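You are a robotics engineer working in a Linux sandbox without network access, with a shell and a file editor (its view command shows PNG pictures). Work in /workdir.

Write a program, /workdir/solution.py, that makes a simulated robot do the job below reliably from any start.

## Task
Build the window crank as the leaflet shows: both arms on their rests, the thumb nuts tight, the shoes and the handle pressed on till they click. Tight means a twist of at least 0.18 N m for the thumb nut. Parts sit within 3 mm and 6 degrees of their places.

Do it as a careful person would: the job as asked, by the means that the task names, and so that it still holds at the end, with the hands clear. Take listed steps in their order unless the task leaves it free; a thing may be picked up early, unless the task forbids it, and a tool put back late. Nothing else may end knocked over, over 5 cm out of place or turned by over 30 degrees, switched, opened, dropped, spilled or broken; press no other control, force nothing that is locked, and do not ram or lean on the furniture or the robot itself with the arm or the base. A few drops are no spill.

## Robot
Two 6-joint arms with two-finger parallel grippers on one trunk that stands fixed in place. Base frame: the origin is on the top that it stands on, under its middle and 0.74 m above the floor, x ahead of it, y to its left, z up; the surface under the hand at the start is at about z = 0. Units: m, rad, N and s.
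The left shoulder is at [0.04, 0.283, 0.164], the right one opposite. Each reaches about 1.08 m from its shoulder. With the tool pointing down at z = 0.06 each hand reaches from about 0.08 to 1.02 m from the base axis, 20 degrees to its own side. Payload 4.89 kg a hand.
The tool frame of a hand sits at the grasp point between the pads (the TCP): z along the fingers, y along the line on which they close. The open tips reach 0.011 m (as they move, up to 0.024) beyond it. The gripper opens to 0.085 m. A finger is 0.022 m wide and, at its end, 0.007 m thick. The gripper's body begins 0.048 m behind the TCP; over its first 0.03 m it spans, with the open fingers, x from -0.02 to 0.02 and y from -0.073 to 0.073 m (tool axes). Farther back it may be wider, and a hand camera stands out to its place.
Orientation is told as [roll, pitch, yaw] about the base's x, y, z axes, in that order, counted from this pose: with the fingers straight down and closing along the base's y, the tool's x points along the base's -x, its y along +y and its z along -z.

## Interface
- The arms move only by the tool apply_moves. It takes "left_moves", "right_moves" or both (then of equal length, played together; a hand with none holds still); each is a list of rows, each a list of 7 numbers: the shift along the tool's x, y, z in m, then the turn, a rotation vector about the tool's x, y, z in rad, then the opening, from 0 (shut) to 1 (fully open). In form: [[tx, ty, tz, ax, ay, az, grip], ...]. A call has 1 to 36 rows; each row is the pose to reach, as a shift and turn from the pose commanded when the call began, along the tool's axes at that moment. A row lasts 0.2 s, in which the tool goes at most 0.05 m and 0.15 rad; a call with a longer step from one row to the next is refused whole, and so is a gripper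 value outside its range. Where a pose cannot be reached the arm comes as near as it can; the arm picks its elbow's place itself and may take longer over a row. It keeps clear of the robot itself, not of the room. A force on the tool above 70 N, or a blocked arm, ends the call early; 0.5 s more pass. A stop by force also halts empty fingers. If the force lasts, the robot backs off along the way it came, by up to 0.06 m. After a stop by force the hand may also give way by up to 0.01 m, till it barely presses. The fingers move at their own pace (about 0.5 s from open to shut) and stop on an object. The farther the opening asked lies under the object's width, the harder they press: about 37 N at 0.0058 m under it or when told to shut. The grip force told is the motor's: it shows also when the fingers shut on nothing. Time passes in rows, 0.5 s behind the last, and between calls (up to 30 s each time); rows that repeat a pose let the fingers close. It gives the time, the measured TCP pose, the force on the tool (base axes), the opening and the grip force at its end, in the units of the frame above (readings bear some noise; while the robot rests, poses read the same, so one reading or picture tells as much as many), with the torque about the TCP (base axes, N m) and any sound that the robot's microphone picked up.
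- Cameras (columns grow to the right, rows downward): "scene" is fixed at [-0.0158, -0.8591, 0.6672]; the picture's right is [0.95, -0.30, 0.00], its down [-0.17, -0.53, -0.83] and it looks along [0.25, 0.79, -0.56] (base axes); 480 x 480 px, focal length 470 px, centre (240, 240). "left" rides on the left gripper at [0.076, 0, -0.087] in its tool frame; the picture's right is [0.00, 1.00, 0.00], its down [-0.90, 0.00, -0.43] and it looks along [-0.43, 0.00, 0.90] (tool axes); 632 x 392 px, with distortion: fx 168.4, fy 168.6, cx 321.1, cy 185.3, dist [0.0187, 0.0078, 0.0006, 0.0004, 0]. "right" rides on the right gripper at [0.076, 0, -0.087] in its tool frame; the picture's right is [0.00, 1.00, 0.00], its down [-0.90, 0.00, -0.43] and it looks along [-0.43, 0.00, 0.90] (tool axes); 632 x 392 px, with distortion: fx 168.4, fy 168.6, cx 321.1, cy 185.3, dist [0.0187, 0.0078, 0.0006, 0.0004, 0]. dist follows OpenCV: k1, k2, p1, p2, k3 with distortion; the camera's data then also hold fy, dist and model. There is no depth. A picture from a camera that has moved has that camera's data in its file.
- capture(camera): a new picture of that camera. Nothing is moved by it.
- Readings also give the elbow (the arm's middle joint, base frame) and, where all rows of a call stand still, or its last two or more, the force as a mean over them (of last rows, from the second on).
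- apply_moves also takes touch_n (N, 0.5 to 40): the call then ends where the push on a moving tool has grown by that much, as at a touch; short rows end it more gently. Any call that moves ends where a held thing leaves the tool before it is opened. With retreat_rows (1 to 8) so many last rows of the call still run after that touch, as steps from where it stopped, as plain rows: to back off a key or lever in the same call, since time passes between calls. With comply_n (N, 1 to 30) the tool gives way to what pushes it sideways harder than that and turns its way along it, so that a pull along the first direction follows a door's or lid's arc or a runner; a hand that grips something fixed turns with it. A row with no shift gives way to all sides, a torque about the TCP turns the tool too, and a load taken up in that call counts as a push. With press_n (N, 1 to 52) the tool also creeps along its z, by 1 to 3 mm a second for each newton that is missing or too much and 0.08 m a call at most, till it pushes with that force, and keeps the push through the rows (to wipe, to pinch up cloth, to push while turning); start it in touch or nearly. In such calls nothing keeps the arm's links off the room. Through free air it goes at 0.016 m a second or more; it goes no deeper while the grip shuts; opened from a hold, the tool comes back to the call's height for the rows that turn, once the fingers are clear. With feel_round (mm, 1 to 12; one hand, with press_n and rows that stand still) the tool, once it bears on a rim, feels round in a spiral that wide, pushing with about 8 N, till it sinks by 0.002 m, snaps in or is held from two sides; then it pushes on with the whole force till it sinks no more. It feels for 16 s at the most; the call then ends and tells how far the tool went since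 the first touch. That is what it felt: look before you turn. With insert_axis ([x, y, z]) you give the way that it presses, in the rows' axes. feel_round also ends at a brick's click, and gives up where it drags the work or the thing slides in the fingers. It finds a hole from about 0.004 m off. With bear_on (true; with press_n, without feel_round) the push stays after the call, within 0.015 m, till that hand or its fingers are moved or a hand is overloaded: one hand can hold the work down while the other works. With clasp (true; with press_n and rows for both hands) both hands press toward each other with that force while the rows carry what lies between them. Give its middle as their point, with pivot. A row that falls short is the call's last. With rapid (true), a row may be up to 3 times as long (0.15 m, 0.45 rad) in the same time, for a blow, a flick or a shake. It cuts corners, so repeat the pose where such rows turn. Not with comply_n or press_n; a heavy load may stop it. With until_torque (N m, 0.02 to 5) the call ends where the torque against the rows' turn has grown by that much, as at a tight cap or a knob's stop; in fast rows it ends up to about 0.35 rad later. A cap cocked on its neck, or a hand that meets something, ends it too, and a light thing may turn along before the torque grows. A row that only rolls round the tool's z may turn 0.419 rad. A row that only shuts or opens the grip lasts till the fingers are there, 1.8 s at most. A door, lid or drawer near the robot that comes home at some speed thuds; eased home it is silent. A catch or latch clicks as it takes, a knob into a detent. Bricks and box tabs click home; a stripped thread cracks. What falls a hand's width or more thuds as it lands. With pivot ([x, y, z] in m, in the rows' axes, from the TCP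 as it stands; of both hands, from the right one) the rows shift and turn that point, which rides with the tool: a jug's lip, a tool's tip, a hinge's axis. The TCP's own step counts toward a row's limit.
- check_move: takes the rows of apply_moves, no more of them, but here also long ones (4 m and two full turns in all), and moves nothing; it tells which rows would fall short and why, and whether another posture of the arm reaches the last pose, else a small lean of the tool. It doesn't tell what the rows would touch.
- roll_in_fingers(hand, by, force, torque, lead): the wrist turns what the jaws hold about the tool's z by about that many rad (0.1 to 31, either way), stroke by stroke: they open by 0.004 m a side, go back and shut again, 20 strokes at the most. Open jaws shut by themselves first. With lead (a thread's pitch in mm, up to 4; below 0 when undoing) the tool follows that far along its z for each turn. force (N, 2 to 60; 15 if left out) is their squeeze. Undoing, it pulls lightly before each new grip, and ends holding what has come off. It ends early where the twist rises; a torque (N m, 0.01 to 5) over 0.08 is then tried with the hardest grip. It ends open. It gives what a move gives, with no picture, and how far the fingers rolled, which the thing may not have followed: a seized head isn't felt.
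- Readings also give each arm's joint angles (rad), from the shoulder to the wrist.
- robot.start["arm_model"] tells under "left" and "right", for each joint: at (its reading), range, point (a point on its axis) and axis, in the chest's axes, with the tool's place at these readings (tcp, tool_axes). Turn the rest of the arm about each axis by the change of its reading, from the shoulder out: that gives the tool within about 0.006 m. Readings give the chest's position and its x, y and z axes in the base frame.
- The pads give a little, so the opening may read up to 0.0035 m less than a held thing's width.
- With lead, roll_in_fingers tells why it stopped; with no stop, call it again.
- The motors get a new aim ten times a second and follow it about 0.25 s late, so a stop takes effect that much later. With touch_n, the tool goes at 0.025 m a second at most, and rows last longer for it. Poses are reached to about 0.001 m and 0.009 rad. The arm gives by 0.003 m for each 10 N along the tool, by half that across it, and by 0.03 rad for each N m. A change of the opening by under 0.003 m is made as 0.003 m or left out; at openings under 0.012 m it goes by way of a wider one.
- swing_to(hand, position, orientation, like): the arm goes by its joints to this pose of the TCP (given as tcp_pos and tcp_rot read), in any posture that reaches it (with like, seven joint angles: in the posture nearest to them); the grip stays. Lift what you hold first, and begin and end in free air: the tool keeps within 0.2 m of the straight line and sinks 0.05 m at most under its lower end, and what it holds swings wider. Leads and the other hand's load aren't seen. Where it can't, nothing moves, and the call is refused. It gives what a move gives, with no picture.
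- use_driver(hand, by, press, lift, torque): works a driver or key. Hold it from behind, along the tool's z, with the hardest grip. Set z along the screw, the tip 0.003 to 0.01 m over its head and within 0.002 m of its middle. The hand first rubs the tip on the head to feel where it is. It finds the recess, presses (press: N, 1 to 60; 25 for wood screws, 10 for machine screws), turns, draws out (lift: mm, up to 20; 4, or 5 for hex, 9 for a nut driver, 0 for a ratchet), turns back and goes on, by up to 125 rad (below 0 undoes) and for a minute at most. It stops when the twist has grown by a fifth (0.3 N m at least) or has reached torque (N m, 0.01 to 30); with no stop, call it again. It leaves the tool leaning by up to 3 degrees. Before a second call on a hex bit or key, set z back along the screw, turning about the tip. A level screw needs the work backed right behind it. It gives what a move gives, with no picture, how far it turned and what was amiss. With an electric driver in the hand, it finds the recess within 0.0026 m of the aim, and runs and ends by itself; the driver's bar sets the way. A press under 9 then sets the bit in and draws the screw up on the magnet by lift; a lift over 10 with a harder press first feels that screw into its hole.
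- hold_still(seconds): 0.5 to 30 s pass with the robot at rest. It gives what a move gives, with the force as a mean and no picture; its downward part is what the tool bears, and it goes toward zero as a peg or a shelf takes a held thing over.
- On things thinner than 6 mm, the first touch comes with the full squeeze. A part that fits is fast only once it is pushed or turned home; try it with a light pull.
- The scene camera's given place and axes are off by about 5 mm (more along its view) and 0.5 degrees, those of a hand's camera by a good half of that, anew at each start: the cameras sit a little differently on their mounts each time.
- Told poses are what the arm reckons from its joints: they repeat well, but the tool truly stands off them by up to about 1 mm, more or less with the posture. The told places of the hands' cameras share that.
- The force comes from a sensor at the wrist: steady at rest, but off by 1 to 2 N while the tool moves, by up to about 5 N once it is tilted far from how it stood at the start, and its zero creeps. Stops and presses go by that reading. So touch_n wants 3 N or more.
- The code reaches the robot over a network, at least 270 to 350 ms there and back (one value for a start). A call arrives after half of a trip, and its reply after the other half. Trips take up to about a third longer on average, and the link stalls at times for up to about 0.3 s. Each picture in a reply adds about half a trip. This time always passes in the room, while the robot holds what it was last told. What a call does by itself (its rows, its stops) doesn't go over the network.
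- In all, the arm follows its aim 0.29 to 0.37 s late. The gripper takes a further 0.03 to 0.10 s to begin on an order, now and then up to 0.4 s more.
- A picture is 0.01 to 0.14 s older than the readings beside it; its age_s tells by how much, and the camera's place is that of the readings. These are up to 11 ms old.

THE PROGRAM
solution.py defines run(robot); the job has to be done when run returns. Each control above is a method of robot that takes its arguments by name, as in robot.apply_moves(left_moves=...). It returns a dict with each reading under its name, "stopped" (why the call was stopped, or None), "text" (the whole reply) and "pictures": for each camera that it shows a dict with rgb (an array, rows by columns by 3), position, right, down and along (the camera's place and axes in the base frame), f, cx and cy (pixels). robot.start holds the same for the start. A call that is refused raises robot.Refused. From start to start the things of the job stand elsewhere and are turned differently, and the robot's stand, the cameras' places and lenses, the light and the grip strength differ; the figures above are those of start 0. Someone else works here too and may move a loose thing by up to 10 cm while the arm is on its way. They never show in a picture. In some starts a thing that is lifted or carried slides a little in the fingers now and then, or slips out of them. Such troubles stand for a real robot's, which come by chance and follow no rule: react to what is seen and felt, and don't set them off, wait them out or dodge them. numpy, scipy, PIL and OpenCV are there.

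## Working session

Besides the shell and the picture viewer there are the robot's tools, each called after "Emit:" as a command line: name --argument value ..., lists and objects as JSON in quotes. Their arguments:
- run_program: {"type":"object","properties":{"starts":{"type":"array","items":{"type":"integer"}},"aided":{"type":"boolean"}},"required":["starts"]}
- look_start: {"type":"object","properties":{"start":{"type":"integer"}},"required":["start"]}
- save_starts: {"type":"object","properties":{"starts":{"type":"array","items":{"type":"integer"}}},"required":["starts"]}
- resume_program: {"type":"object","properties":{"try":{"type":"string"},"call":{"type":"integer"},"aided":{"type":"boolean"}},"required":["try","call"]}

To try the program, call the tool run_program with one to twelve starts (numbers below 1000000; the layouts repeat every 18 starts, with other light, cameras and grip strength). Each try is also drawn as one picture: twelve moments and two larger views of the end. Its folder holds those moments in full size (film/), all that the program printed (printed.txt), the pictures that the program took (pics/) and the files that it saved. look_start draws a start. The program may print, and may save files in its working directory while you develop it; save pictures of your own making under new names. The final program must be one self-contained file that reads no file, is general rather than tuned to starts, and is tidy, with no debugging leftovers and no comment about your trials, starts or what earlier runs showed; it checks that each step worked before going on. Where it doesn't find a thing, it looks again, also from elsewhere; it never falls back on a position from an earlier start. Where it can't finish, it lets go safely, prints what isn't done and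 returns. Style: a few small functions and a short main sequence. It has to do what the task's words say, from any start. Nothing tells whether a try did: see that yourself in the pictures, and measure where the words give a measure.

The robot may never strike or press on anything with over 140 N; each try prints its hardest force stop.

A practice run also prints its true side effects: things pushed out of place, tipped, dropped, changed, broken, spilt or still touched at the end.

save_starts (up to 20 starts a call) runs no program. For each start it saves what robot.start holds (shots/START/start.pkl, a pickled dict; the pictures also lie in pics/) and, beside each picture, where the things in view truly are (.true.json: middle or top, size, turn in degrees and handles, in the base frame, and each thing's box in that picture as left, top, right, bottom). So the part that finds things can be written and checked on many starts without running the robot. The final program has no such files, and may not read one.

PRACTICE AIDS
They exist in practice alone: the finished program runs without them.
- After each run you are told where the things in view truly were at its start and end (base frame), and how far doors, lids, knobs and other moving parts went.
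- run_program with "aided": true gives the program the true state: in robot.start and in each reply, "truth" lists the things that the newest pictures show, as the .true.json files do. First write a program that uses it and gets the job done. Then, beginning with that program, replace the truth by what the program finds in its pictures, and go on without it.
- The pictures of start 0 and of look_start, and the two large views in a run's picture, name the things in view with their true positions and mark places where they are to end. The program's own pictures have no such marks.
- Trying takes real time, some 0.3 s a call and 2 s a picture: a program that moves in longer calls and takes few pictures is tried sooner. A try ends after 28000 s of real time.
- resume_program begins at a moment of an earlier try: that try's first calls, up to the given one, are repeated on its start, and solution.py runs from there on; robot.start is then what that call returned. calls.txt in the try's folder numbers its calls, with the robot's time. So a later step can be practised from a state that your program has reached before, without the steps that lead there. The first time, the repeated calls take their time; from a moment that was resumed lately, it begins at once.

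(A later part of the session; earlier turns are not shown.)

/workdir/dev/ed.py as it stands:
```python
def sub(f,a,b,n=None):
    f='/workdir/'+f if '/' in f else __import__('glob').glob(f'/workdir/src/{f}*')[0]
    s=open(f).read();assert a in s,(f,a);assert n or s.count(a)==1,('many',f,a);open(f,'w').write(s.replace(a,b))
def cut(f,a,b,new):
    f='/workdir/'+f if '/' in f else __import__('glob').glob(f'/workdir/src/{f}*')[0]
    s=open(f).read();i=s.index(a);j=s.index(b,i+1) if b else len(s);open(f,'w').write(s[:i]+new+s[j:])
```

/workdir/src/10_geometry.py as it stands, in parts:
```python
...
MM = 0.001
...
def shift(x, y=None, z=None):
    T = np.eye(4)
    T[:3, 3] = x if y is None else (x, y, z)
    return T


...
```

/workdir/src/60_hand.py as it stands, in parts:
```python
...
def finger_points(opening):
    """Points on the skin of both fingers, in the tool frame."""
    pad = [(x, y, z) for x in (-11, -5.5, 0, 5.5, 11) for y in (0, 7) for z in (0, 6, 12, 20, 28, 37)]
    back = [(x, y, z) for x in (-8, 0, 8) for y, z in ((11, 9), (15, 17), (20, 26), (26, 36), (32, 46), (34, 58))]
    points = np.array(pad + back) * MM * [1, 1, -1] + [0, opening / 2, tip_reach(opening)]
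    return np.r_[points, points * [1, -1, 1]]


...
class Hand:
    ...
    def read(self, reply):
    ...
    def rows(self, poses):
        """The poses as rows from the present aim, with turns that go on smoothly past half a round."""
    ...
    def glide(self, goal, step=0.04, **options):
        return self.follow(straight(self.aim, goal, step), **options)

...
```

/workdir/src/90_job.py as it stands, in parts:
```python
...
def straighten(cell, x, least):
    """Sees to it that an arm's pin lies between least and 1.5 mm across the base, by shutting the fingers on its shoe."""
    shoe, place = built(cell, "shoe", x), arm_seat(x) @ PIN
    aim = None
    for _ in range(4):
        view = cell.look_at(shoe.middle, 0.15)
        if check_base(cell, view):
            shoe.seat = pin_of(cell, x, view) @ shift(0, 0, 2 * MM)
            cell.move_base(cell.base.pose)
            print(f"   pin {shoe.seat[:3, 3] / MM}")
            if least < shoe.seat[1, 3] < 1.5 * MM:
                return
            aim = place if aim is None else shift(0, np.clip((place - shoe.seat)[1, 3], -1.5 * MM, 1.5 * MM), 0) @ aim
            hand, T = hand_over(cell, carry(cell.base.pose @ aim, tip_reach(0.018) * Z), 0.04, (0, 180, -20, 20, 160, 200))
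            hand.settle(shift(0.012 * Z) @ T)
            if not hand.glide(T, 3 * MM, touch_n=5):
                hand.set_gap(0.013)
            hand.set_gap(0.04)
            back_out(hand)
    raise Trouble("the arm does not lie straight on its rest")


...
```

View /tmp/a.png

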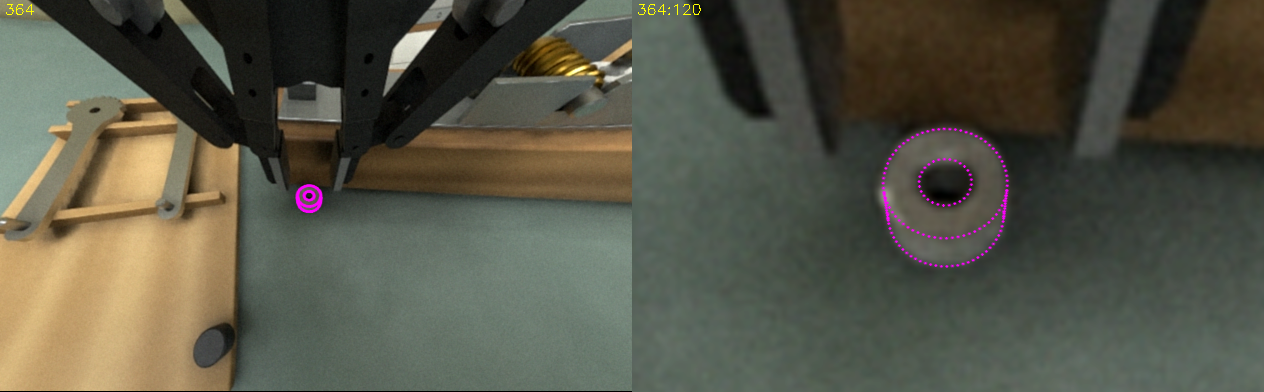

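```bash
cd /workdir && python3 - <<'E'
exec(open('dev/ed.py').read())
sub('60','''    points = np.array(pad + back) * MM''','''    links = [(x, y, z) for x in (-19.5, 19.5) for y, z in ((7, 40), (2, 46), (12, 46), (7, 54), (7, 62))]
    points = np.array(pad + back + links) * MM''')
E
grep -n "shoved\|touch_n': [57]}\|HUNT\|Trouble\|inspect" runs/047_start150/trace.txt | awk -F: '$1>230' | cut -c1-135 | sed -n 1,44p
```

```text
232:  #643 apply l {'touch_n': 5} p[346.2 241.5  34.7] f[ 1.  -0.5  0.1] o0.0 stopped in row 10 (left hand): touch
233:  #645 shoved 2s to b[-206.2   25.1    8. ]
236: #664 HUNT shoe True b[-201.5   24.5    8.2] 17s ERR[-0.5  0.1 -1.1] t87/92
237: #676 inspect shoe True [374.  222.6   8.1] tilt87 5s ERR[-0.2 -0.2 -1. ] t87/87
250:  #683 apply r {'touch_n': 5} p[401.  233.1  35.3] f[0.8 0.2 1.9] o0.0 stopped in row 10 (right hand): touch
251:  #685 shoved 2s to b[-203.3   25.5    8.4]
254: #705 HUNT shoe True b[-202.    24.7    8.6] 18s ERR[-0.2  0.5 -0.7] t87/94
255: #718 inspect shoe True [373.8 223.2   8. ] tilt84 6s ERR[-0.4  0.4 -1. ] t87/84
268:  #722 apply r {'touch_n': 5} p[398.6 239.   34.9] f[1.9 0.1 0.7] o0.0 stopped in row 10 (right hand): touch
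269:  #724 shoved 2s to b[-205.6   24.2    8.4]
270:Trouble: the shoe could not be stood up
273: #749 HUNT shoe True b[-200.7   25.2    9. ] 19s ERR[-0.4  0.2 -0.8] t87/91
274: #761 inspect shoe True [373.7 222.1   8. ] tilt89 5s ERR[-0.5  0.3 -1. ] t87/89
285:  #767 apply r {'touch_n': 5} p[400.6 233.5  35.3] f[ 1.2 -0.9  1.7] o0.0 stopped in row 11 (right hand): touch
286:  #769 shoved 2s to b[-203.5   25.5    8.8]
289: #789 HUNT shoe True b[-201.4   26.     8.6] 17s ERR[ 0.   0.9 -1.3] t87/83
290: #802 inspect shoe True [374.  222.2   8.4] tilt86 5s ERR[-0.2  0.4 -0.6] t87/86
301:  #809 apply l {'touch_n': 5} p[399.9 235.6  33.3] f[ 0.7 -0.1 -0.9] o0.0 stopped in row 11 (left hand): touch
302:  #811 shoved 3s to b[-204.    25.3    9.2]
305: #830 HUNT shoe True b[-200.6   25.3    8.6] 20s ERR[-0.3  0.2 -1.2] t87/91
306: #842 inspect shoe True [373.9 221.8   7.7] tilt87 6s ERR[-0.3  0.  -1.3] t87/87
317:  #847 apply l {'touch_n': 5} p[399.1 240.8  34.8] f[ 0.9 -0.2 -0.1] o0.0 stopped in row 10 (left hand): touch
318:  #849 shoved 3s to b[-204.5   25.6    8.6]
321: #868 HUNT shoe True b[-200.8   25.3    8.7] 19s ERR[-0.4  0.3 -1.1] t87/91
322: #880 inspect shoe True [373.7 222.    7.8] tilt88 6s ERR[-0.4  0.2 -1.2] t87/88
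333:  #887 apply r {'touch_n': 5} p[400.2 232.2  35.3] f[-0.2  0.3  2.2] o0.0 stopped in row 11 (right hand): touch
334:  #889 shoved 2s to b[-202.4   25.3    8.6]
337: #909 HUNT shoe True b[-200.8   25.9    8.9] 20s ERR[-0.2  0.7 -0.9] t87/87
338: #922 inspect shoe True [373.5 222.9   8.6] tilt94 7s ERR[-0.3  0.7 -0.4] t87/94
349:  #929 apply l {'touch_n': 5} p[346.2 241.9  34.8] f[ 1.  -0.8  0.9] o0.0 stopped in row 9 (left hand): touch
350:  #931 shoved 3s to b[-206.    26.4    9.4]
353: #950 HUNT shoe True b[-200.7   25.3    8.9] 22s ERR[-0.4  0.2 -0.9] t87/91
354: #962 inspect shoe True [373.7 222.    7.8] tilt89 7s ERR[-0.5  0.1 -1.2] t87/89
365:  #967 apply l {'touch_n': 5} p[401.3 231.1  35.1] f[ 0.4 -0.1  0. ] o0.0 stopped in row 11 (left hand): touch
366:  #969 shoved 3s to b[-202.3   25.8    8.6]
367:Trouble: the shoe could not be stood up
370: #993 HUNT shoe True b[-201.1   25.6    9. ] 21s ERR[-0.4  0.2 -0.8] t87/92
371: #1005 inspect shoe True [373.7 222.1   7.6] tilt89 6s ERR[-0.5  0.3 -1.4] t87/89
380:  #1012 apply r {'touch_n': 5} p[400.4 232.   35.4] f[-0.5 -0.6  1.3] o0.0 stopped in row 10 (right hand): touch
381:  #1014 shoved 2s to b[-202.7   25.9    8.4]
384: #1034 HUNT shoe True b[-200.4   26.7    4.9] 19s ERR[ 0.4 -0.5 -4.9] t87/72
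385: #1052 inspect shoe True [373.3 222.3   7.9] tilt89 6s ERR[-0.5  0.2 -1.1] t87/89
394:  #1057 apply l {'touch_n': 7} p[429.2 217.8  28.4] f[ 0.2 -0.3 -0.5] o0.0 stopped in row 19 (left hand): touch
395:  #1059 shoved 1s to b[-185.9  108.2    8.8]
```

```bash
cd /workdir && python3 - <<'E'
exec(open('dev/ed.py').read())
sub('80','''            if not hand.glide(T, 3 * MM, touch_n=5):
                hand.glide(rows[-1], 5 * MM, touch_n=7)
''','''            if hand.glide(T, 3 * MM, touch_n=5):
                hand.glide(shift(2 * MM * Z) @ hand.pose)
            hand.glide(shift(way) @ hand.aim, 5 * MM, touch_n=7)
''')
E
./mk /workdir/runs/047_start139/ck15.pkl 99
```

```text
RESUME='/workdir/runs/047_start139/ck15.pkl'
STOP=99
```

Emit:
resume_program --try "047_start139" --call 534 --aided true

```text
start 139: the program ran to its end; ended at 1645 s after 74 calls; force stops 0; side effects: none; picture: runs/048_start139/film.png
truly, at the start (base frame, m): crank operator base middle [0.297, -0.338, 0.056], turned -93.0 degrees; bushing middle [0.442, -0.062, 0.006], turned 48.0 degrees; gear arm middle [0.323, 0.02, 0.028], turned -180.0 degrees; bushing middle [0.383, -0.128, 0.006], turned -69.0 degrees; gear arm middle [0.323, -0.07, 0.028], turned -180.0 degrees; worm shaft middle [0.343, -0.597, 0.025], turned -94.0 degrees; gear cover middle [0.126, -0.737, 0.009], turned -15.0 degrees; slide shoe middle [0.121, -0.107, 0.007], turned -20.0 degrees; thumb nut middle [0.371, -0.739, 0.018], turned 6.0 degrees; slide shoe middle [0.134, 0.078, 0.009], turned 15.0 degrees; thumb nut middle [0.395, -0.641, 0.018], turned -144.0 degrees; crank handle middle [0.154, -0.636, 0.019], turned -25.0 degrees; worm parts board middle [0.265, -0.642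, 0.013], turned -94.0 degrees; leaflet middle [0.541, -0.338, 0.133], turned -89.0 degrees; gear parts board middle [0.28, -0.025, 0.011], turned -90.0 degrees; olive pizza slice middle [0.2, -1.1, 0.021], turned -90.0 degrees
truly, at the end (base frame, m): crank operator base middle [0.296, -0.338, 0.056], turned -93.0 degrees; gear arm middle [0.292, -0.426, 0.085], turned -93.0 degrees; gear arm middle [0.301, -0.249, 0.085], turned 87.0 degrees; worm shaft middle [0.282, -0.337, 0.08], turned -93.0 degrees; gear cover middle [0.296, -0.338, 0.092], turned -93.0 degrees; slide shoe middle [0.305, -0.181, 0.089], turned 110.0 degrees; thumb nut middle [0.294, -0.37, 0.109], turned 37.0 degrees; slide shoe middle [0.288, -0.494, 0.089], turned 161.0 degrees; thumb nut middle [0.298, -0.307, 0.109], turned -129.0 degrees; crank handle middle [0.222, -0.334, 0.053], turned -93.0 degrees; leaflet middle [0.541, -0.338, 0.133], turned -89.0 degrees; worm parts board middle [0.265, -0.642, 0.013], turned -94.0 degrees; gear parts board middle [0.28, -0.025, 0.011], turned -90.0 degrees
judge arm1 arm1 wor1 cov0 sho1 nut1 sho1 nut1 han1
cpu 18 calls 608
```

```bash
cd /workdir && grep "plan\|Trouble\|objection" runs/048_start139/trace.txt | cut -c1-130; ./mk
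```

```text
  plan handle 0s None
  plan handle 0s right cost0.3 lean0/0 goal[483.3 108.1  10. ] tilt0
  plan handle 0s left cost0.3 lean15/15 goal[ 243.  -334.3   79.6] tilt0
RESUME=None
STOP=99
```

Emit:
run_program --starts '[151,152,153,154,155,156,157,158,159]' --aided true

```text
start 151: the program ran to its end; ended at 1502 s after 572 calls; force stops 0; side effects: none; picture: runs/049_start151/film.png
truly, at the start (base frame, m): crank operator base middle [0.351, -0.076, 0.056], turned -85.0 degrees; bushing middle [0.267, 0.157, 0.015], turned -8.0 degrees; gear arm middle [0.373, 0.27, 0.028], turned 180.0 degrees; bushing middle [0.182, 0.329, 0.006], turned -93.0 degrees; gear arm middle [0.373, 0.18, 0.028], turned 180.0 degrees; worm shaft middle [0.405, -0.335, 0.025], turned -90.0 degrees; gear cover middle [0.305, -0.385, 0.018], turned -90.0 degrees; slide shoe middle [0.222, 0.23, 0.016], turned 46.0 degrees; thumb nut middle [0.491, -0.347, 0.009], turned -131.0 degrees; slide shoe middle [0.16, 0.195, 0.007], turned 146.0 degrees; thumb nut middle [0.206, -0.274, 0.013], turned 9.0 degrees; crank handle middle [0.219, -0.386, 0.019], turned -20.0 degrees; leaflet middle [0.588, -0.062, 0.133], turned -90.0 degrees; gear parts board middle [0.33, 0.225, 0.011], turned -90.0 degrees; worm parts board middle [0.33, -0.385, 0.013], turned -90.0 degrees
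truly, at the end (base frame, m): crank operator base middle [0.351, -0.077, 0.056], turned -85.0 degrees; gear arm middle [0.359, -0.165, 0.085], turned -85.0 degrees; gear arm middle [0.345, 0.011, 0.085], turned 94.0 degrees; worm shaft middle [0.337, -0.077, 0.08], turned -85.0 degrees; gear cover middle [0.351, -0.076, 0.092], turned -86.0 degrees; slide shoe middle [0.341, 0.079, 0.089], turned 36.0 degrees; thumb nut middle [0.354, -0.108, 0.109], turned -120.0 degrees; slide shoe middle [0.365, -0.233, 0.089], turned 51.0 degrees; thumb nut middle [0.349, -0.045, 0.109], turned -138.0 degrees; crank handle middle [0.277, -0.085, 0.053], turned -85.0 degrees; leaflet middle [0.588, -0.062, 0.133], turned -90.0 degrees; gear parts board middle [0.33, 0.225, 0.011], turned -90.0 degrees; worm parts board middle [0.33, -0.385, 0.013], turned -90.0 degrees
judge arm0 arm2 wor2 cov1 sho4 nut0 sho0 nut1 han2
cpu 126 calls 572

start 152: the program ran to its end; ended at 1656 s after 653 calls; force stops 0; side effects: none; picture: runs/049_start152/film.png
truly, at the start (base frame, m): crank operator base middle [0.329, 0.023, 0.056], turned -90.0 degrees; bushing middle [0.169, 0.406, 0.011], turned -86.0 degrees; gear arm middle [0.373, 0.37, 0.028], turned 180.0 degrees; bushing middle [0.187, 0.327, 0.015], turned 133.0 degrees; gear arm middle [0.373, 0.28, 0.028], turned 180.0 degrees; worm shaft middle [0.403, -0.267, 0.025], turned -97.0 degrees; gear cover middle [0.322, -0.384, 0.018], turned -1.0 degrees; slide shoe middle [0.274, 0.425, 0.007], turned 43.0 degrees; thumb nut middle [0.409, -0.32, 0.018], turned -20.0 degrees; slide shoe middle [0.164, 0.272, 0.009], turned 76.0 degrees; thumb nut middle [0.397, -0.188, 0.009], turned -173.0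 degrees; leaflet middle [0.59, 0.02, 0.133], turned -90.0 degrees; faucet body middle [0.4, 0.69, 0.071], turned -90.0 degrees; worm parts board middle [0.323, -0.307, 0.013], turned -97.0 degrees
truly, at the end (base frame, m): crank operator base middle [0.329, 0.021, 0.056], turned -90.0 degrees; gear arm middle [0.329, -0.067, 0.085], turned -90.0 degrees; gear arm middle [0.33, 0.109, 0.085], turned 90.0 degrees; worm shaft middle [0.315, 0.021, 0.08], turned 39.0 degrees; gear cover middle [0.329, 0.02, 0.092], turned 90.0 degrees; slide shoe middle [0.329, -0.135, 0.089], turned -32.0 degrees; thumb nut middle [0.329, -0.011, 0.109], turned 75.0 degrees; slide shoe middle [0.33, 0.178, 0.089], turned -76.0 degrees; thumb nut middle [0.329, 0.052, 0.109], turned -154.0 degrees; crank handle middle [0.255, 0.021, 0.053], turned -90.0 degrees; leaflet middle [0.59, 0.02, 0.133], turned -90.0 degrees; gear parts board middle [0.33, 0.325, 0.011], turned -90.0 degrees; worm parts board middle [0.323, -0.307, 0.013], turned -97.0 degrees
judge arm0 arm1 wor1 cov1 sho1 nut0 sho1 nut1 han1
cpu 143 calls 653

start 153: the program ran to its end; ended at 1733 s after 711 calls; force stops 0; side effects: none; picture: runs/049_start153/film.png
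truly, at the start (base frame, m): crank operator base middle [0.259, 0.044, 0.056], turned 137.0 degrees; bushing middle [0.18, 0.411, 0.015], turned 149.0 degrees; gear arm middle [0.315, 0.419, 0.028], turned -173.0 degrees; bushing middle [0.202, 0.349, 0.015], turned 96.0 degrees; gear arm middle [0.326, 0.33, 0.028], turned -173.0 degrees; worm shaft middle [0.355, -0.235, 0.025], turned -90.0 degrees; gear cover middle [0.255, -0.285, 0.018], turned -90.0 degrees; slide shoe middle [0.203, 0.277, 0.016], turned 157.0 degrees; thumb nut middle [0.191, -0.351, 0.018], turned 71.0 degrees; slide shoe middle [0.155, 0.311, 0.016], turned 132.0 degrees; thumb nut middle [0.217, -0.186, 0.012], turned -11.0 degrees; crank handle middle [0.169, -0.286, 0.019], turned -20.0 degrees; leaflet middle [0.542, 0.028, 0.133], turned -89.0 degrees; faucet body middle [0.35, 0.69, 0.071], turned -90.0 degrees; leaflet middle [0.544, 1.03, 0.133], turned -90.0 degrees
truly, at the end (base frame, m): crank operator base middle [0.257, 0.044, 0.056], turned 137.0 degrees; gear arm middle [0.194, 0.104, 0.085], turned 137.0 degrees; gear arm middle [0.321, -0.017, 0.085], turned -44.0 degrees; worm shaft middle [0.267, 0.054, 0.08], turned -46.0 degrees; gear cover middle [0.258, 0.044, 0.092], turned -43.0 degrees; slide shoe middle [0.37, -0.065, 0.089], turned 162.0 degrees; thumb nut middle [0.234, 0.066, 0.109], turned 125.0 degrees; slide shoe middle [0.144, 0.151, 0.089], turned 60.0 degrees; thumb nut middle [0.28, 0.022, 0.109], turned -7.0 degrees; crank handle middle [0.307, 0.099, 0.053], turned 137.0 degrees; leaflet middle [0.542, 0.028, 0.133], turned -89.0 degrees; gear parts board middle [0.277, 0.369, 0.011], turned -83.0 degrees; worm parts board middle [0.28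, -0.285, 0.013], turned -90.0 degrees
Trouble: the bushing is no longer where it was
Trouble: the arm slipped out of the fingers
judge arm2 arm1 wor1 cov1 sho3 nut1 sho2 nut1 han1
cpu 218 calls 711

start 154: the program ran to its end; ended at 1608 s after 659 calls; force stops 0; side effects: none; picture: runs/049_start154/film.png
truly, at the start (base frame, m): crank operator base middle [0.371, -0.082, 0.056], turned -91.0 degrees; bushing middle [0.19, 0.123, 0.011], turned -180.0 degrees; gear arm middle [0.371, 0.266, 0.028], turned -180.0 degrees; bushing middle [0.167, 0.312, 0.011], turned -112.0 degrees; gear arm middle [0.371, 0.176, 0.028], turned -180.0 degrees; worm shaft middle [0.405, -0.335, 0.025], turned -90.0 degrees; gear cover middle [0.305, -0.385, 0.018], turned -90.0 degrees; slide shoe middle [0.271, 0.329, 0.007], turned 134.0 degrees; thumb nut middle [0.237, -0.491, 0.009], turned 44.0 degrees; slide shoe middle [0.259, 0.229, 0.016], turned -151.0 degrees; thumb nut middle [0.376, -0.491, 0.009], turned -116.0 degrees; crank handle middle [0.219, -0.386, 0.019], turned -20.0 degrees; leaflet middle [0.594, -0.088, 0.133], turned -91.0 degrees; gear parts board middle [0.328, 0.22, 0.011], turned -90.0 degrees; worm parts board middle [0.33, -0.385, 0.013], turned -90.0 degrees
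truly, at the end (base frame, m): crank operator base middle [0.372, -0.083, 0.056], turned -91.0 degrees; gear arm middle [0.371, -0.17, 0.085], turned -91.0 degrees; gear arm middle [0.373, 0.005, 0.085], turned 89.0 degrees; worm shaft middle [0.357, -0.082, 0.08], turned -91.0 degrees; gear cover middle [0.372, -0.083, 0.092], turned 90.0 degrees; slide shoe middle [0.37, -0.239, 0.089], turned 56.0 degrees; thumb nut middle [0.371, -0.114, 0.109], turned 64.0 degrees; slide shoe middle [0.374, 0.073, 0.089], turned -120.0 degrees; thumb nut middle [0.372, -0.051, 0.109], turned -21.0 degrees; crank handle middle [0.297, -0.082, 0.053], turned -91.0 degrees; leaflet middle [0.594, -0.088, 0.133], turned -91.0 degrees; worm parts board middle [0.33, -0.385, 0.013], turned -90.0 degrees; gear parts board middle [0.328, 0.22, 0.011], turned -90.0 degrees
Trouble: the cover is no longer where it was
judge arm2 arm1 wor1 cov0 sho1 nut1 sho1 nut1 han0
cpu 136 calls 659

start 155: the program ran to its end; ended at 1452 s after 556 calls; force stops 0; side effects: none; picture: runs/049_start155/film.png
truly, at the start (base frame, m): crank operator base middle [0.386, -0.065, 0.056], turned -87.0 degrees; bushing middle [0.247, 0.181, 0.015], turned 57.0 degrees; gear arm middle [0.373, 0.27, 0.028], turned 180.0 degrees; bushing middle [0.263, 0.333, 0.006], turned -40.0 degrees; gear arm middle [0.373, 0.18, 0.028], turned 180.0 degrees; worm shaft middle [0.402, -0.346, 0.025], turned -91.0 degrees; gear cover middle [0.324, -0.441, 0.018], turned -118.0 degrees; thumb nut middle [0.22, -0.315, 0.018], turned -89.0 degrees; thumb nut middle [0.33, -0.295, 0.012], turned -36.0 degrees; crank handle middle [0.215, -0.392, 0.019], turned -21.0 degrees; leaflet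 middle [0.59, -0.08, 0.133], turned -90.0 degrees; worm parts board middle [0.326, -0.394, 0.013], turned -91.0 degrees; gear parts board middle [0.33, 0.225, 0.011], turned -90.0 degrees
truly, at the end (base frame, m): crank operator base middle [0.386, -0.066, 0.056], turned -87.0 degrees; gear arm middle [0.391, -0.153, 0.085], turned -86.0 degrees; gear arm middle [0.382, 0.022, 0.085], turned 93.0 degrees; worm shaft middle [0.371, -0.066, 0.08], turned -87.0 degrees; gear cover middle [0.385, -0.066, 0.092], turned 93.0 degrees; slide shoe middle [0.378, 0.09, 0.089], turned 83.0 degrees; thumb nut middle [0.387, -0.097, 0.109], turned -95.0 degrees; slide shoe middle [0.396, -0.221, 0.089], turned -32.0 degrees; thumb nut middle [0.384, -0.034, 0.109], turned 132.0 degrees; crank handle middle [0.312, -0.073, 0.054], turned -87.0 degrees; leaflet middle [0.59, -0.08, 0.133], turned -90.0 degrees; gear parts board middle [0.33, 0.225, 0.011], turned -90.0 degrees; worm parts board middle [0.326, -0.394, 0.013], turned -91.0 degrees
judge arm1 arm1 wor1 cov1 sho1 nut1 sho2 nut1 han3
cpu 130 calls 556

start 156: the program ran to its end; ended at 1854 s after 727 calls; force stops 0; side effects: none; picture: runs/049_start156/film.png
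truly, at the start (base frame, m): crank operator base middle [0.417, 0.03, 0.056], turned -89.0 degrees; bushing middle [0.291, 0.39, 0.015], turned -110.0 degrees; gear arm middle [0.423, 0.421, 0.028], turned -170.0 degrees; gear arm middle [0.439, 0.332, 0.028], turned -170.0 degrees; worm shaft middle [0.405, -0.235, 0.025], turned -90.0 degrees; gear cover middle [0.312, -0.321, 0.018], turned 93.0 degrees; slide shoe middle [0.304, 0.222, 0.007], turned 30.0 degrees; thumb nut middle [0.441, -0.175, 0.013], turned 90.0 degrees; slide shoe middle [0.263, 0.342, 0.016], turned -65.0 degrees; thumb nut middle [0.486, -0.392, 0.009], turned -152.0 degrees; crank handle middle [0.219, -0.286, 0.019], turned -20.0 degrees; leaflet middle [0.593, 0.019, 0.133], turned -89.0 degrees; gear parts board middle [0.388, 0.369, 0.011], turned -80.0 degrees; worm parts board middle [0.33, -0.285, 0.013], turned -90.0 degrees
truly, at the end (base frame, m): crank operator base middle [0.42, 0.03, 0.056], turned -89.0 degrees; gear arm middle [0.421, -0.058, 0.085], turned -89.0 degrees; gear arm middle [0.417, 0.118, 0.085], turned 91.0 degrees; worm shaft middle [0.405, 0.029, 0.08], turned -87.0 degrees; gear cover middle [0.42, 0.03, 0.092], turned 91.0 degrees; slide shoe middle [0.415, 0.186, 0.089], turned 43.0 degrees; thumb nut middle [0.419, 0.062, 0.109], turned 130.0 degrees; slide shoe middle [0.423, -0.127, 0.089], turned -36.0 degrees; thumb nut middle [0.42, -0.001, 0.109], turned -86.0 degrees; crank handle middle [0.345, 0.031, 0.054], turned -89.0 degrees; leaflet middle [0.593, 0.019, 0.133], turned -89.0 degrees; worm parts board middle [0.33, -0.285, 0.013], turned -90.0 degrees; gear parts board middle [0.388, 0.369, 0.011], turned -80.0 degrees
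Trouble: the arm slipped out of the fingers
Trouble: the shoe is not on its seat
judge arm1 arm2 wor1 cov0 sho2 nut1 sho0 nut1 han3
cpu 203 calls 727

start 157: the program ran to its end; ended at 1676 s after 582 calls; force stops 0; side effects: none; picture: runs/049_start157/film.png
truly, at the start (base frame, m): crank operator base middle [0.297, -0.338, 0.056], turned -93.0 degrees; bushing middle [0.442, -0.062, 0.006], turned 48.0 degrees; gear arm middle [0.323, 0.02, 0.028], turned -180.0 degrees; bushing middle [0.383, -0.128, 0.006], turned -69.0 degrees; gear arm middle [0.323, -0.07, 0.028], turned -180.0 degrees; worm shaft middle [0.343, -0.597, 0.025], turned -94.0 degrees; gear cover middle [0.126, -0.737, 0.009], turned -15.0 degrees; thumb nut middle [0.371, -0.739, 0.018], turned 6.0 degrees; slide shoe middle [0.134, 0.078, 0.009], turned 15.0 degrees; thumb nut middle [0.395, -0.641, 0.018], turned -144.0 degrees; crank handle middle [0.154, -0.636, 0.019], turned -25.0 degrees; worm parts board middle [0.265, -0.642, 0.013], turned -94.0 degrees; gear parts board middle [0.28, -0.025, 0.011], turned -90.0 degrees; leaflet middle [0.541, -0.338, 0.133], turned -89.0 degrees
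truly, at the end (base frame, m): crank operator base middle [0.3, -0.338, 0.056], turned -94.0 degrees; gear arm middle [0.294, -0.426, 0.085], turned -93.0 degrees; gear arm middle [0.305, -0.251, 0.085], turned 86.0 degrees; worm shaft middle [0.286, -0.337, 0.08], turned -91.0 degrees; gear cover middle [0.3, -0.338, 0.092], turned -94.0 degrees; slide shoe middle [0.31, -0.183, 0.089], turned 112.0 degrees; thumb nut middle [0.298, -0.37, 0.109], turned -8.0 degrees; slide shoe middle [0.29, -0.494, 0.089], turned -123.0 degrees; thumb nut middle [0.302, -0.307, 0.109], turned -111.0 degrees; crank handle middle [0.226, -0.331, 0.053], turned -94.0 degrees; leaflet middle [0.541, -0.338, 0.133], turned -89.0 degrees; worm parts board middle [0.265, -0.642, 0.013], turned -94.0 degrees; gear parts board middle [0.28, -0.025, 0.011], turned -90.0 degrees
judge arm0 arm2 wor1 cov0 sho2 nut1 sho1 nut0 han2
cpu 129 calls 582

start 158: the program ran to its end; ended at 1718 s after 674 calls; force stops 0; side effects: none; picture: runs/049_start158/film.png
truly, at the start (base frame, m): crank operator base middle [0.396, 0.03, 0.056], turned -81.0 degrees; bushing middle [0.337, 0.432, 0.006], turned 129.0 degrees; gear arm middle [0.373, 0.37, 0.028], turned 180.0 degrees; bushing middle [0.176, 0.389, 0.011], turned 0.0 degrees; gear arm middle [0.373, 0.28, 0.028], turned 180.0 degrees; worm shaft middle [0.405, -0.235, 0.025], turned -90.0 degrees; gear cover middle [0.419, -0.381, 0.015], turned 86.0 degrees; slide shoe middle [0.27, 0.424, 0.007], turned 157.0 degrees; thumb nut middle [0.328, -0.371, 0.018], turned 114.0 degrees; slide shoe middle [0.218, 0.217, 0.009], turned -163.0 degrees; thumb nut middle [0.266, -0.384, 0.011], turned 0.0 degrees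; crank handle middle [0.219, -0.286, 0.019], turned -21.0 degrees; leaflet middle [0.59, 0.017, 0.133], turned -89.0 degrees; gear parts board middle [0.33, 0.325, 0.011], turned -90.0 degrees; worm parts board middle [0.33, -0.285, 0.013], turned -90.0 degrees
truly, at the end (base frame, m): crank operator base middle [0.396, 0.03, 0.056], turned -81.0 degrees; gear arm middle [0.411, -0.058, 0.085], turned -80.0 degrees; gear arm middle [0.382, 0.116, 0.085], turned 99.0 degrees; worm shaft middle [0.382, 0.028, 0.08], turned -21.0 degrees; gear cover middle [0.397, 0.03, 0.092], turned 99.0 degrees; slide shoe middle [0.422, -0.125, 0.089], turned 106.0 degrees; thumb nut middle [0.391, 0.061, 0.109], turned 130.0 degrees; slide shoe middle [0.371, 0.184, 0.089], turned 95.0 degrees; thumb nut middle [0.401, -0.001, 0.109], turned 103.0 degrees; crank handle middle [0.322, 0.018, 0.053], turned -81.0 degrees; leaflet middle [0.59, 0.017, 0.133], turned -89.0 degrees; gear parts board middle [0.33, 0.325, 0.011], turned -90.0 degrees; worm parts board middle [0.33, -0.285, 0.013], turned -90.0 degrees
Trouble: the bushing is no longer where it was
judge arm1 arm1 wor1 cov1 sho2 nut0 sho1 nut0 han0
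cpu 151 calls 674

start 159: the program ran to its end; ended at 1621 s after 611 calls; force stops 0; side effects: none; picture: runs/049_start159/film.png
truly, at the start (base frame, m): crank operator base middle [0.322, -0.071, 0.056], turned -75.0 degrees; bushing middle [0.216, 0.332, 0.006], turned 49.0 degrees; gear arm middle [0.323, 0.27, 0.028], turned -180.0 degrees; bushing middle [0.121, 0.247, 0.006], turned -44.0 degrees; gear arm middle [0.323, 0.18, 0.028], turned -180.0 degrees; worm shaft middle [0.355, -0.335, 0.025], turned -90.0 degrees; gear cover middle [0.257, -0.331, 0.018], turned -96.0 degrees; slide shoe middle [0.219, 0.18, 0.016], turned 32.0 degrees; thumb nut middle [0.44, -0.365, 0.009], turned 37.0 degrees; slide shoe middle [0.125, 0.174, 0.011], turned 79.0 degrees; thumb nut middle [0.257, -0.417, 0.018], turned -180.0 degrees; crank handle middle [0.169, -0.386, 0.019], turned -19.0 degrees; leaflet middle [0.54, -0.08, 0.133], turned -90.0 degrees; worm parts board middle [0.28, -0.385, 0.013], turned -90.0 degrees; gear parts board middle [0.28, 0.225, 0.011], turned -90.0 degrees
truly, at the end (base frame, m): crank operator base middle [0.32, -0.069, 0.056], turned -75.0 degrees; gear arm middle [0.343, -0.154, 0.085], turned -75.0 degrees; gear arm middle [0.299, 0.016, 0.085], turned 104.0 degrees; worm shaft middle [0.306, -0.073, 0.08], turned 85.0 degrees; gear cover middle [0.32, -0.069, 0.092], turned -76.0 degrees; slide shoe middle [0.282, 0.082, 0.089], turned 31.0 degrees; thumb nut middle [0.313, -0.039, 0.109], turned 56.0 degrees; slide shoe middle [0.361, -0.22, 0.089], turned -65.0 degrees; thumb nut middle [0.328, -0.1, 0.109], turned -160.0 degrees; crank handle middle [0.248, -0.088, 0.053], turned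 -75.0 degrees; leaflet middle [0.54, -0.08, 0.133], turned -90.0 degrees; gear parts board middle [0.28, 0.225, 0.011], turned -90.0 degrees; worm parts board middle [0.28, -0.385, 0.013], turned -90.0 degrees
judge arm0 arm2 wor1 cov0 sho3 nut1 sho1 nut1 han1
cpu 161 calls 611
```

```bash
cd /workdir && grep -n -B16 -A14 "not on its seat" runs/049_start156/trace.txt | cut -c1-170
```

```text
186-  plan shoe 0s right cost0.5 lean0/0 goal[ 415.3 -127.2   88.7] tilt0
187-  #533 refit shoe d[0.5 0.4 0.3] r[ 0.  0. -0.] s0.77 ERR[ 0.1 -0.1  0.3] t0/0
188-  #537 refit shoe held d[-0.2  0.1 -0. ] r[-0. -0. -0.] s0.38 ERR[-0.1 -0.1 -0.3] t1/0
189-  #538 picked o17.6
190-  #541 refit base d[1.4 1.6 0.2] r[0. 0. 0.] s0.49 ERR[-1.   1.3 -0.1] t0/0
191-  #541 HOLD shoe x0 d[0.1 0.3 0.3] r[-0.1  0.1  0. ] ev1>8 ERR[0.  0.4 0.4] t1/0 0s
192-  #541 refit arm held d[-0.   0.8  0.4] r[ 0.  -0.  -1.1] s0.49 ERR[-1.3 -0.2 -0.2] t0/0
193-  #547 apply r {'touch_n': 5} p[ 419.4 -125.1  118.7] f[-0.1 -0.3  1.3] o17.6 stopped in row 11 (right hand): touch
194-  #548 apply r {'press_n': 8, 'feel_round': 4} p[ 426.8 -127.6  111.2] f[-0.8  0.9  1.7] o17.6 the right tool went since the first touch: [0.0075, -0.0023, -0.0007] |
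195-   entered 1.2
196-  #551 refit base d[-0.   0.   0.1] r[-0. -0.  0.] s0.52 ERR[-1.   1.3 -0.2] t0/0
197-   sits shoe [2.6 1.4 3.1] [-0.4 -0.8 -0. ] 0.67
198-  #555 refit base d[ 0.1 -0.7 -0.3] r[ 0.   0.  -0.1] s0.76 ERR[-0.9  0.6 -0.6] t0/0
199-   sits shoe [ 1.2  3.6 -0.3] [ 0.2 -0.5 -0. ] 0.54
200-  #558 refit base d[ 0.2  0.7 -0.2] r[ 0.  -0.  -0.2] s0.58 ERR[-0.7  1.3 -0.5] t0/0
201-   sits shoe [1.4 4.  0.5] [-0.8  0.5  0. ] 0.61
202:Trouble: the shoe is not on its seat
203-  #566 refit base d[-0.1  1.  -0. ] r[ 0.  -0.  -0.3] s0.57 ERR[-0.8  1.1 -0.6] t0/0
204-   sits shoe [1.6 4.3 0.7] [ 0.4 -0.1 -0. ] 0.70
205-  #569 refit base d[0.1 0.3 0.3] r[ 0.  -0.   0.4] s0.52 ERR[-0.6  1.4 -0.2] t0/0
206-   sits shoe [1.9 3.1 0.5] [ 0.5 -0.6 -0. ] 0.62
207-  #572 refit base d[-0.6 -0.8 -0.1] r[ 0.  -0.  -0.1] s0.74 ERR[-1.3  0.6 -0.7] t0/0
208-   sits shoe [1.1 3.7 0.6] [ 0.1 -1.   0. ] 0.51
209-   hunt shoe 1.97
210-   hunt shoe 1.80
211- #590 HUNT shoe True b[157.2  10.8  91.3] 19s ERR[0.5 0.3 0.6] t0/1
212-  plan shoe 1s right cost0.4 lean1/0 goal[310.  -89.8   9.3] tilt0
213-  #594 refit shoe d[-0.6  0.5  0.2] r[ 0. -0.  0.] s0.62 ERR[-0.1  0.8  0.8] t0/1
214-  #598 refit shoe held d[-0.  -0.1  0. ] r[-0.1  0.1  0. ] s0.34 ERR[ 0.3  0.6 -0.8] t0/1
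215-  #599 picked o18.0
216-   hunt shoe 2.62
```

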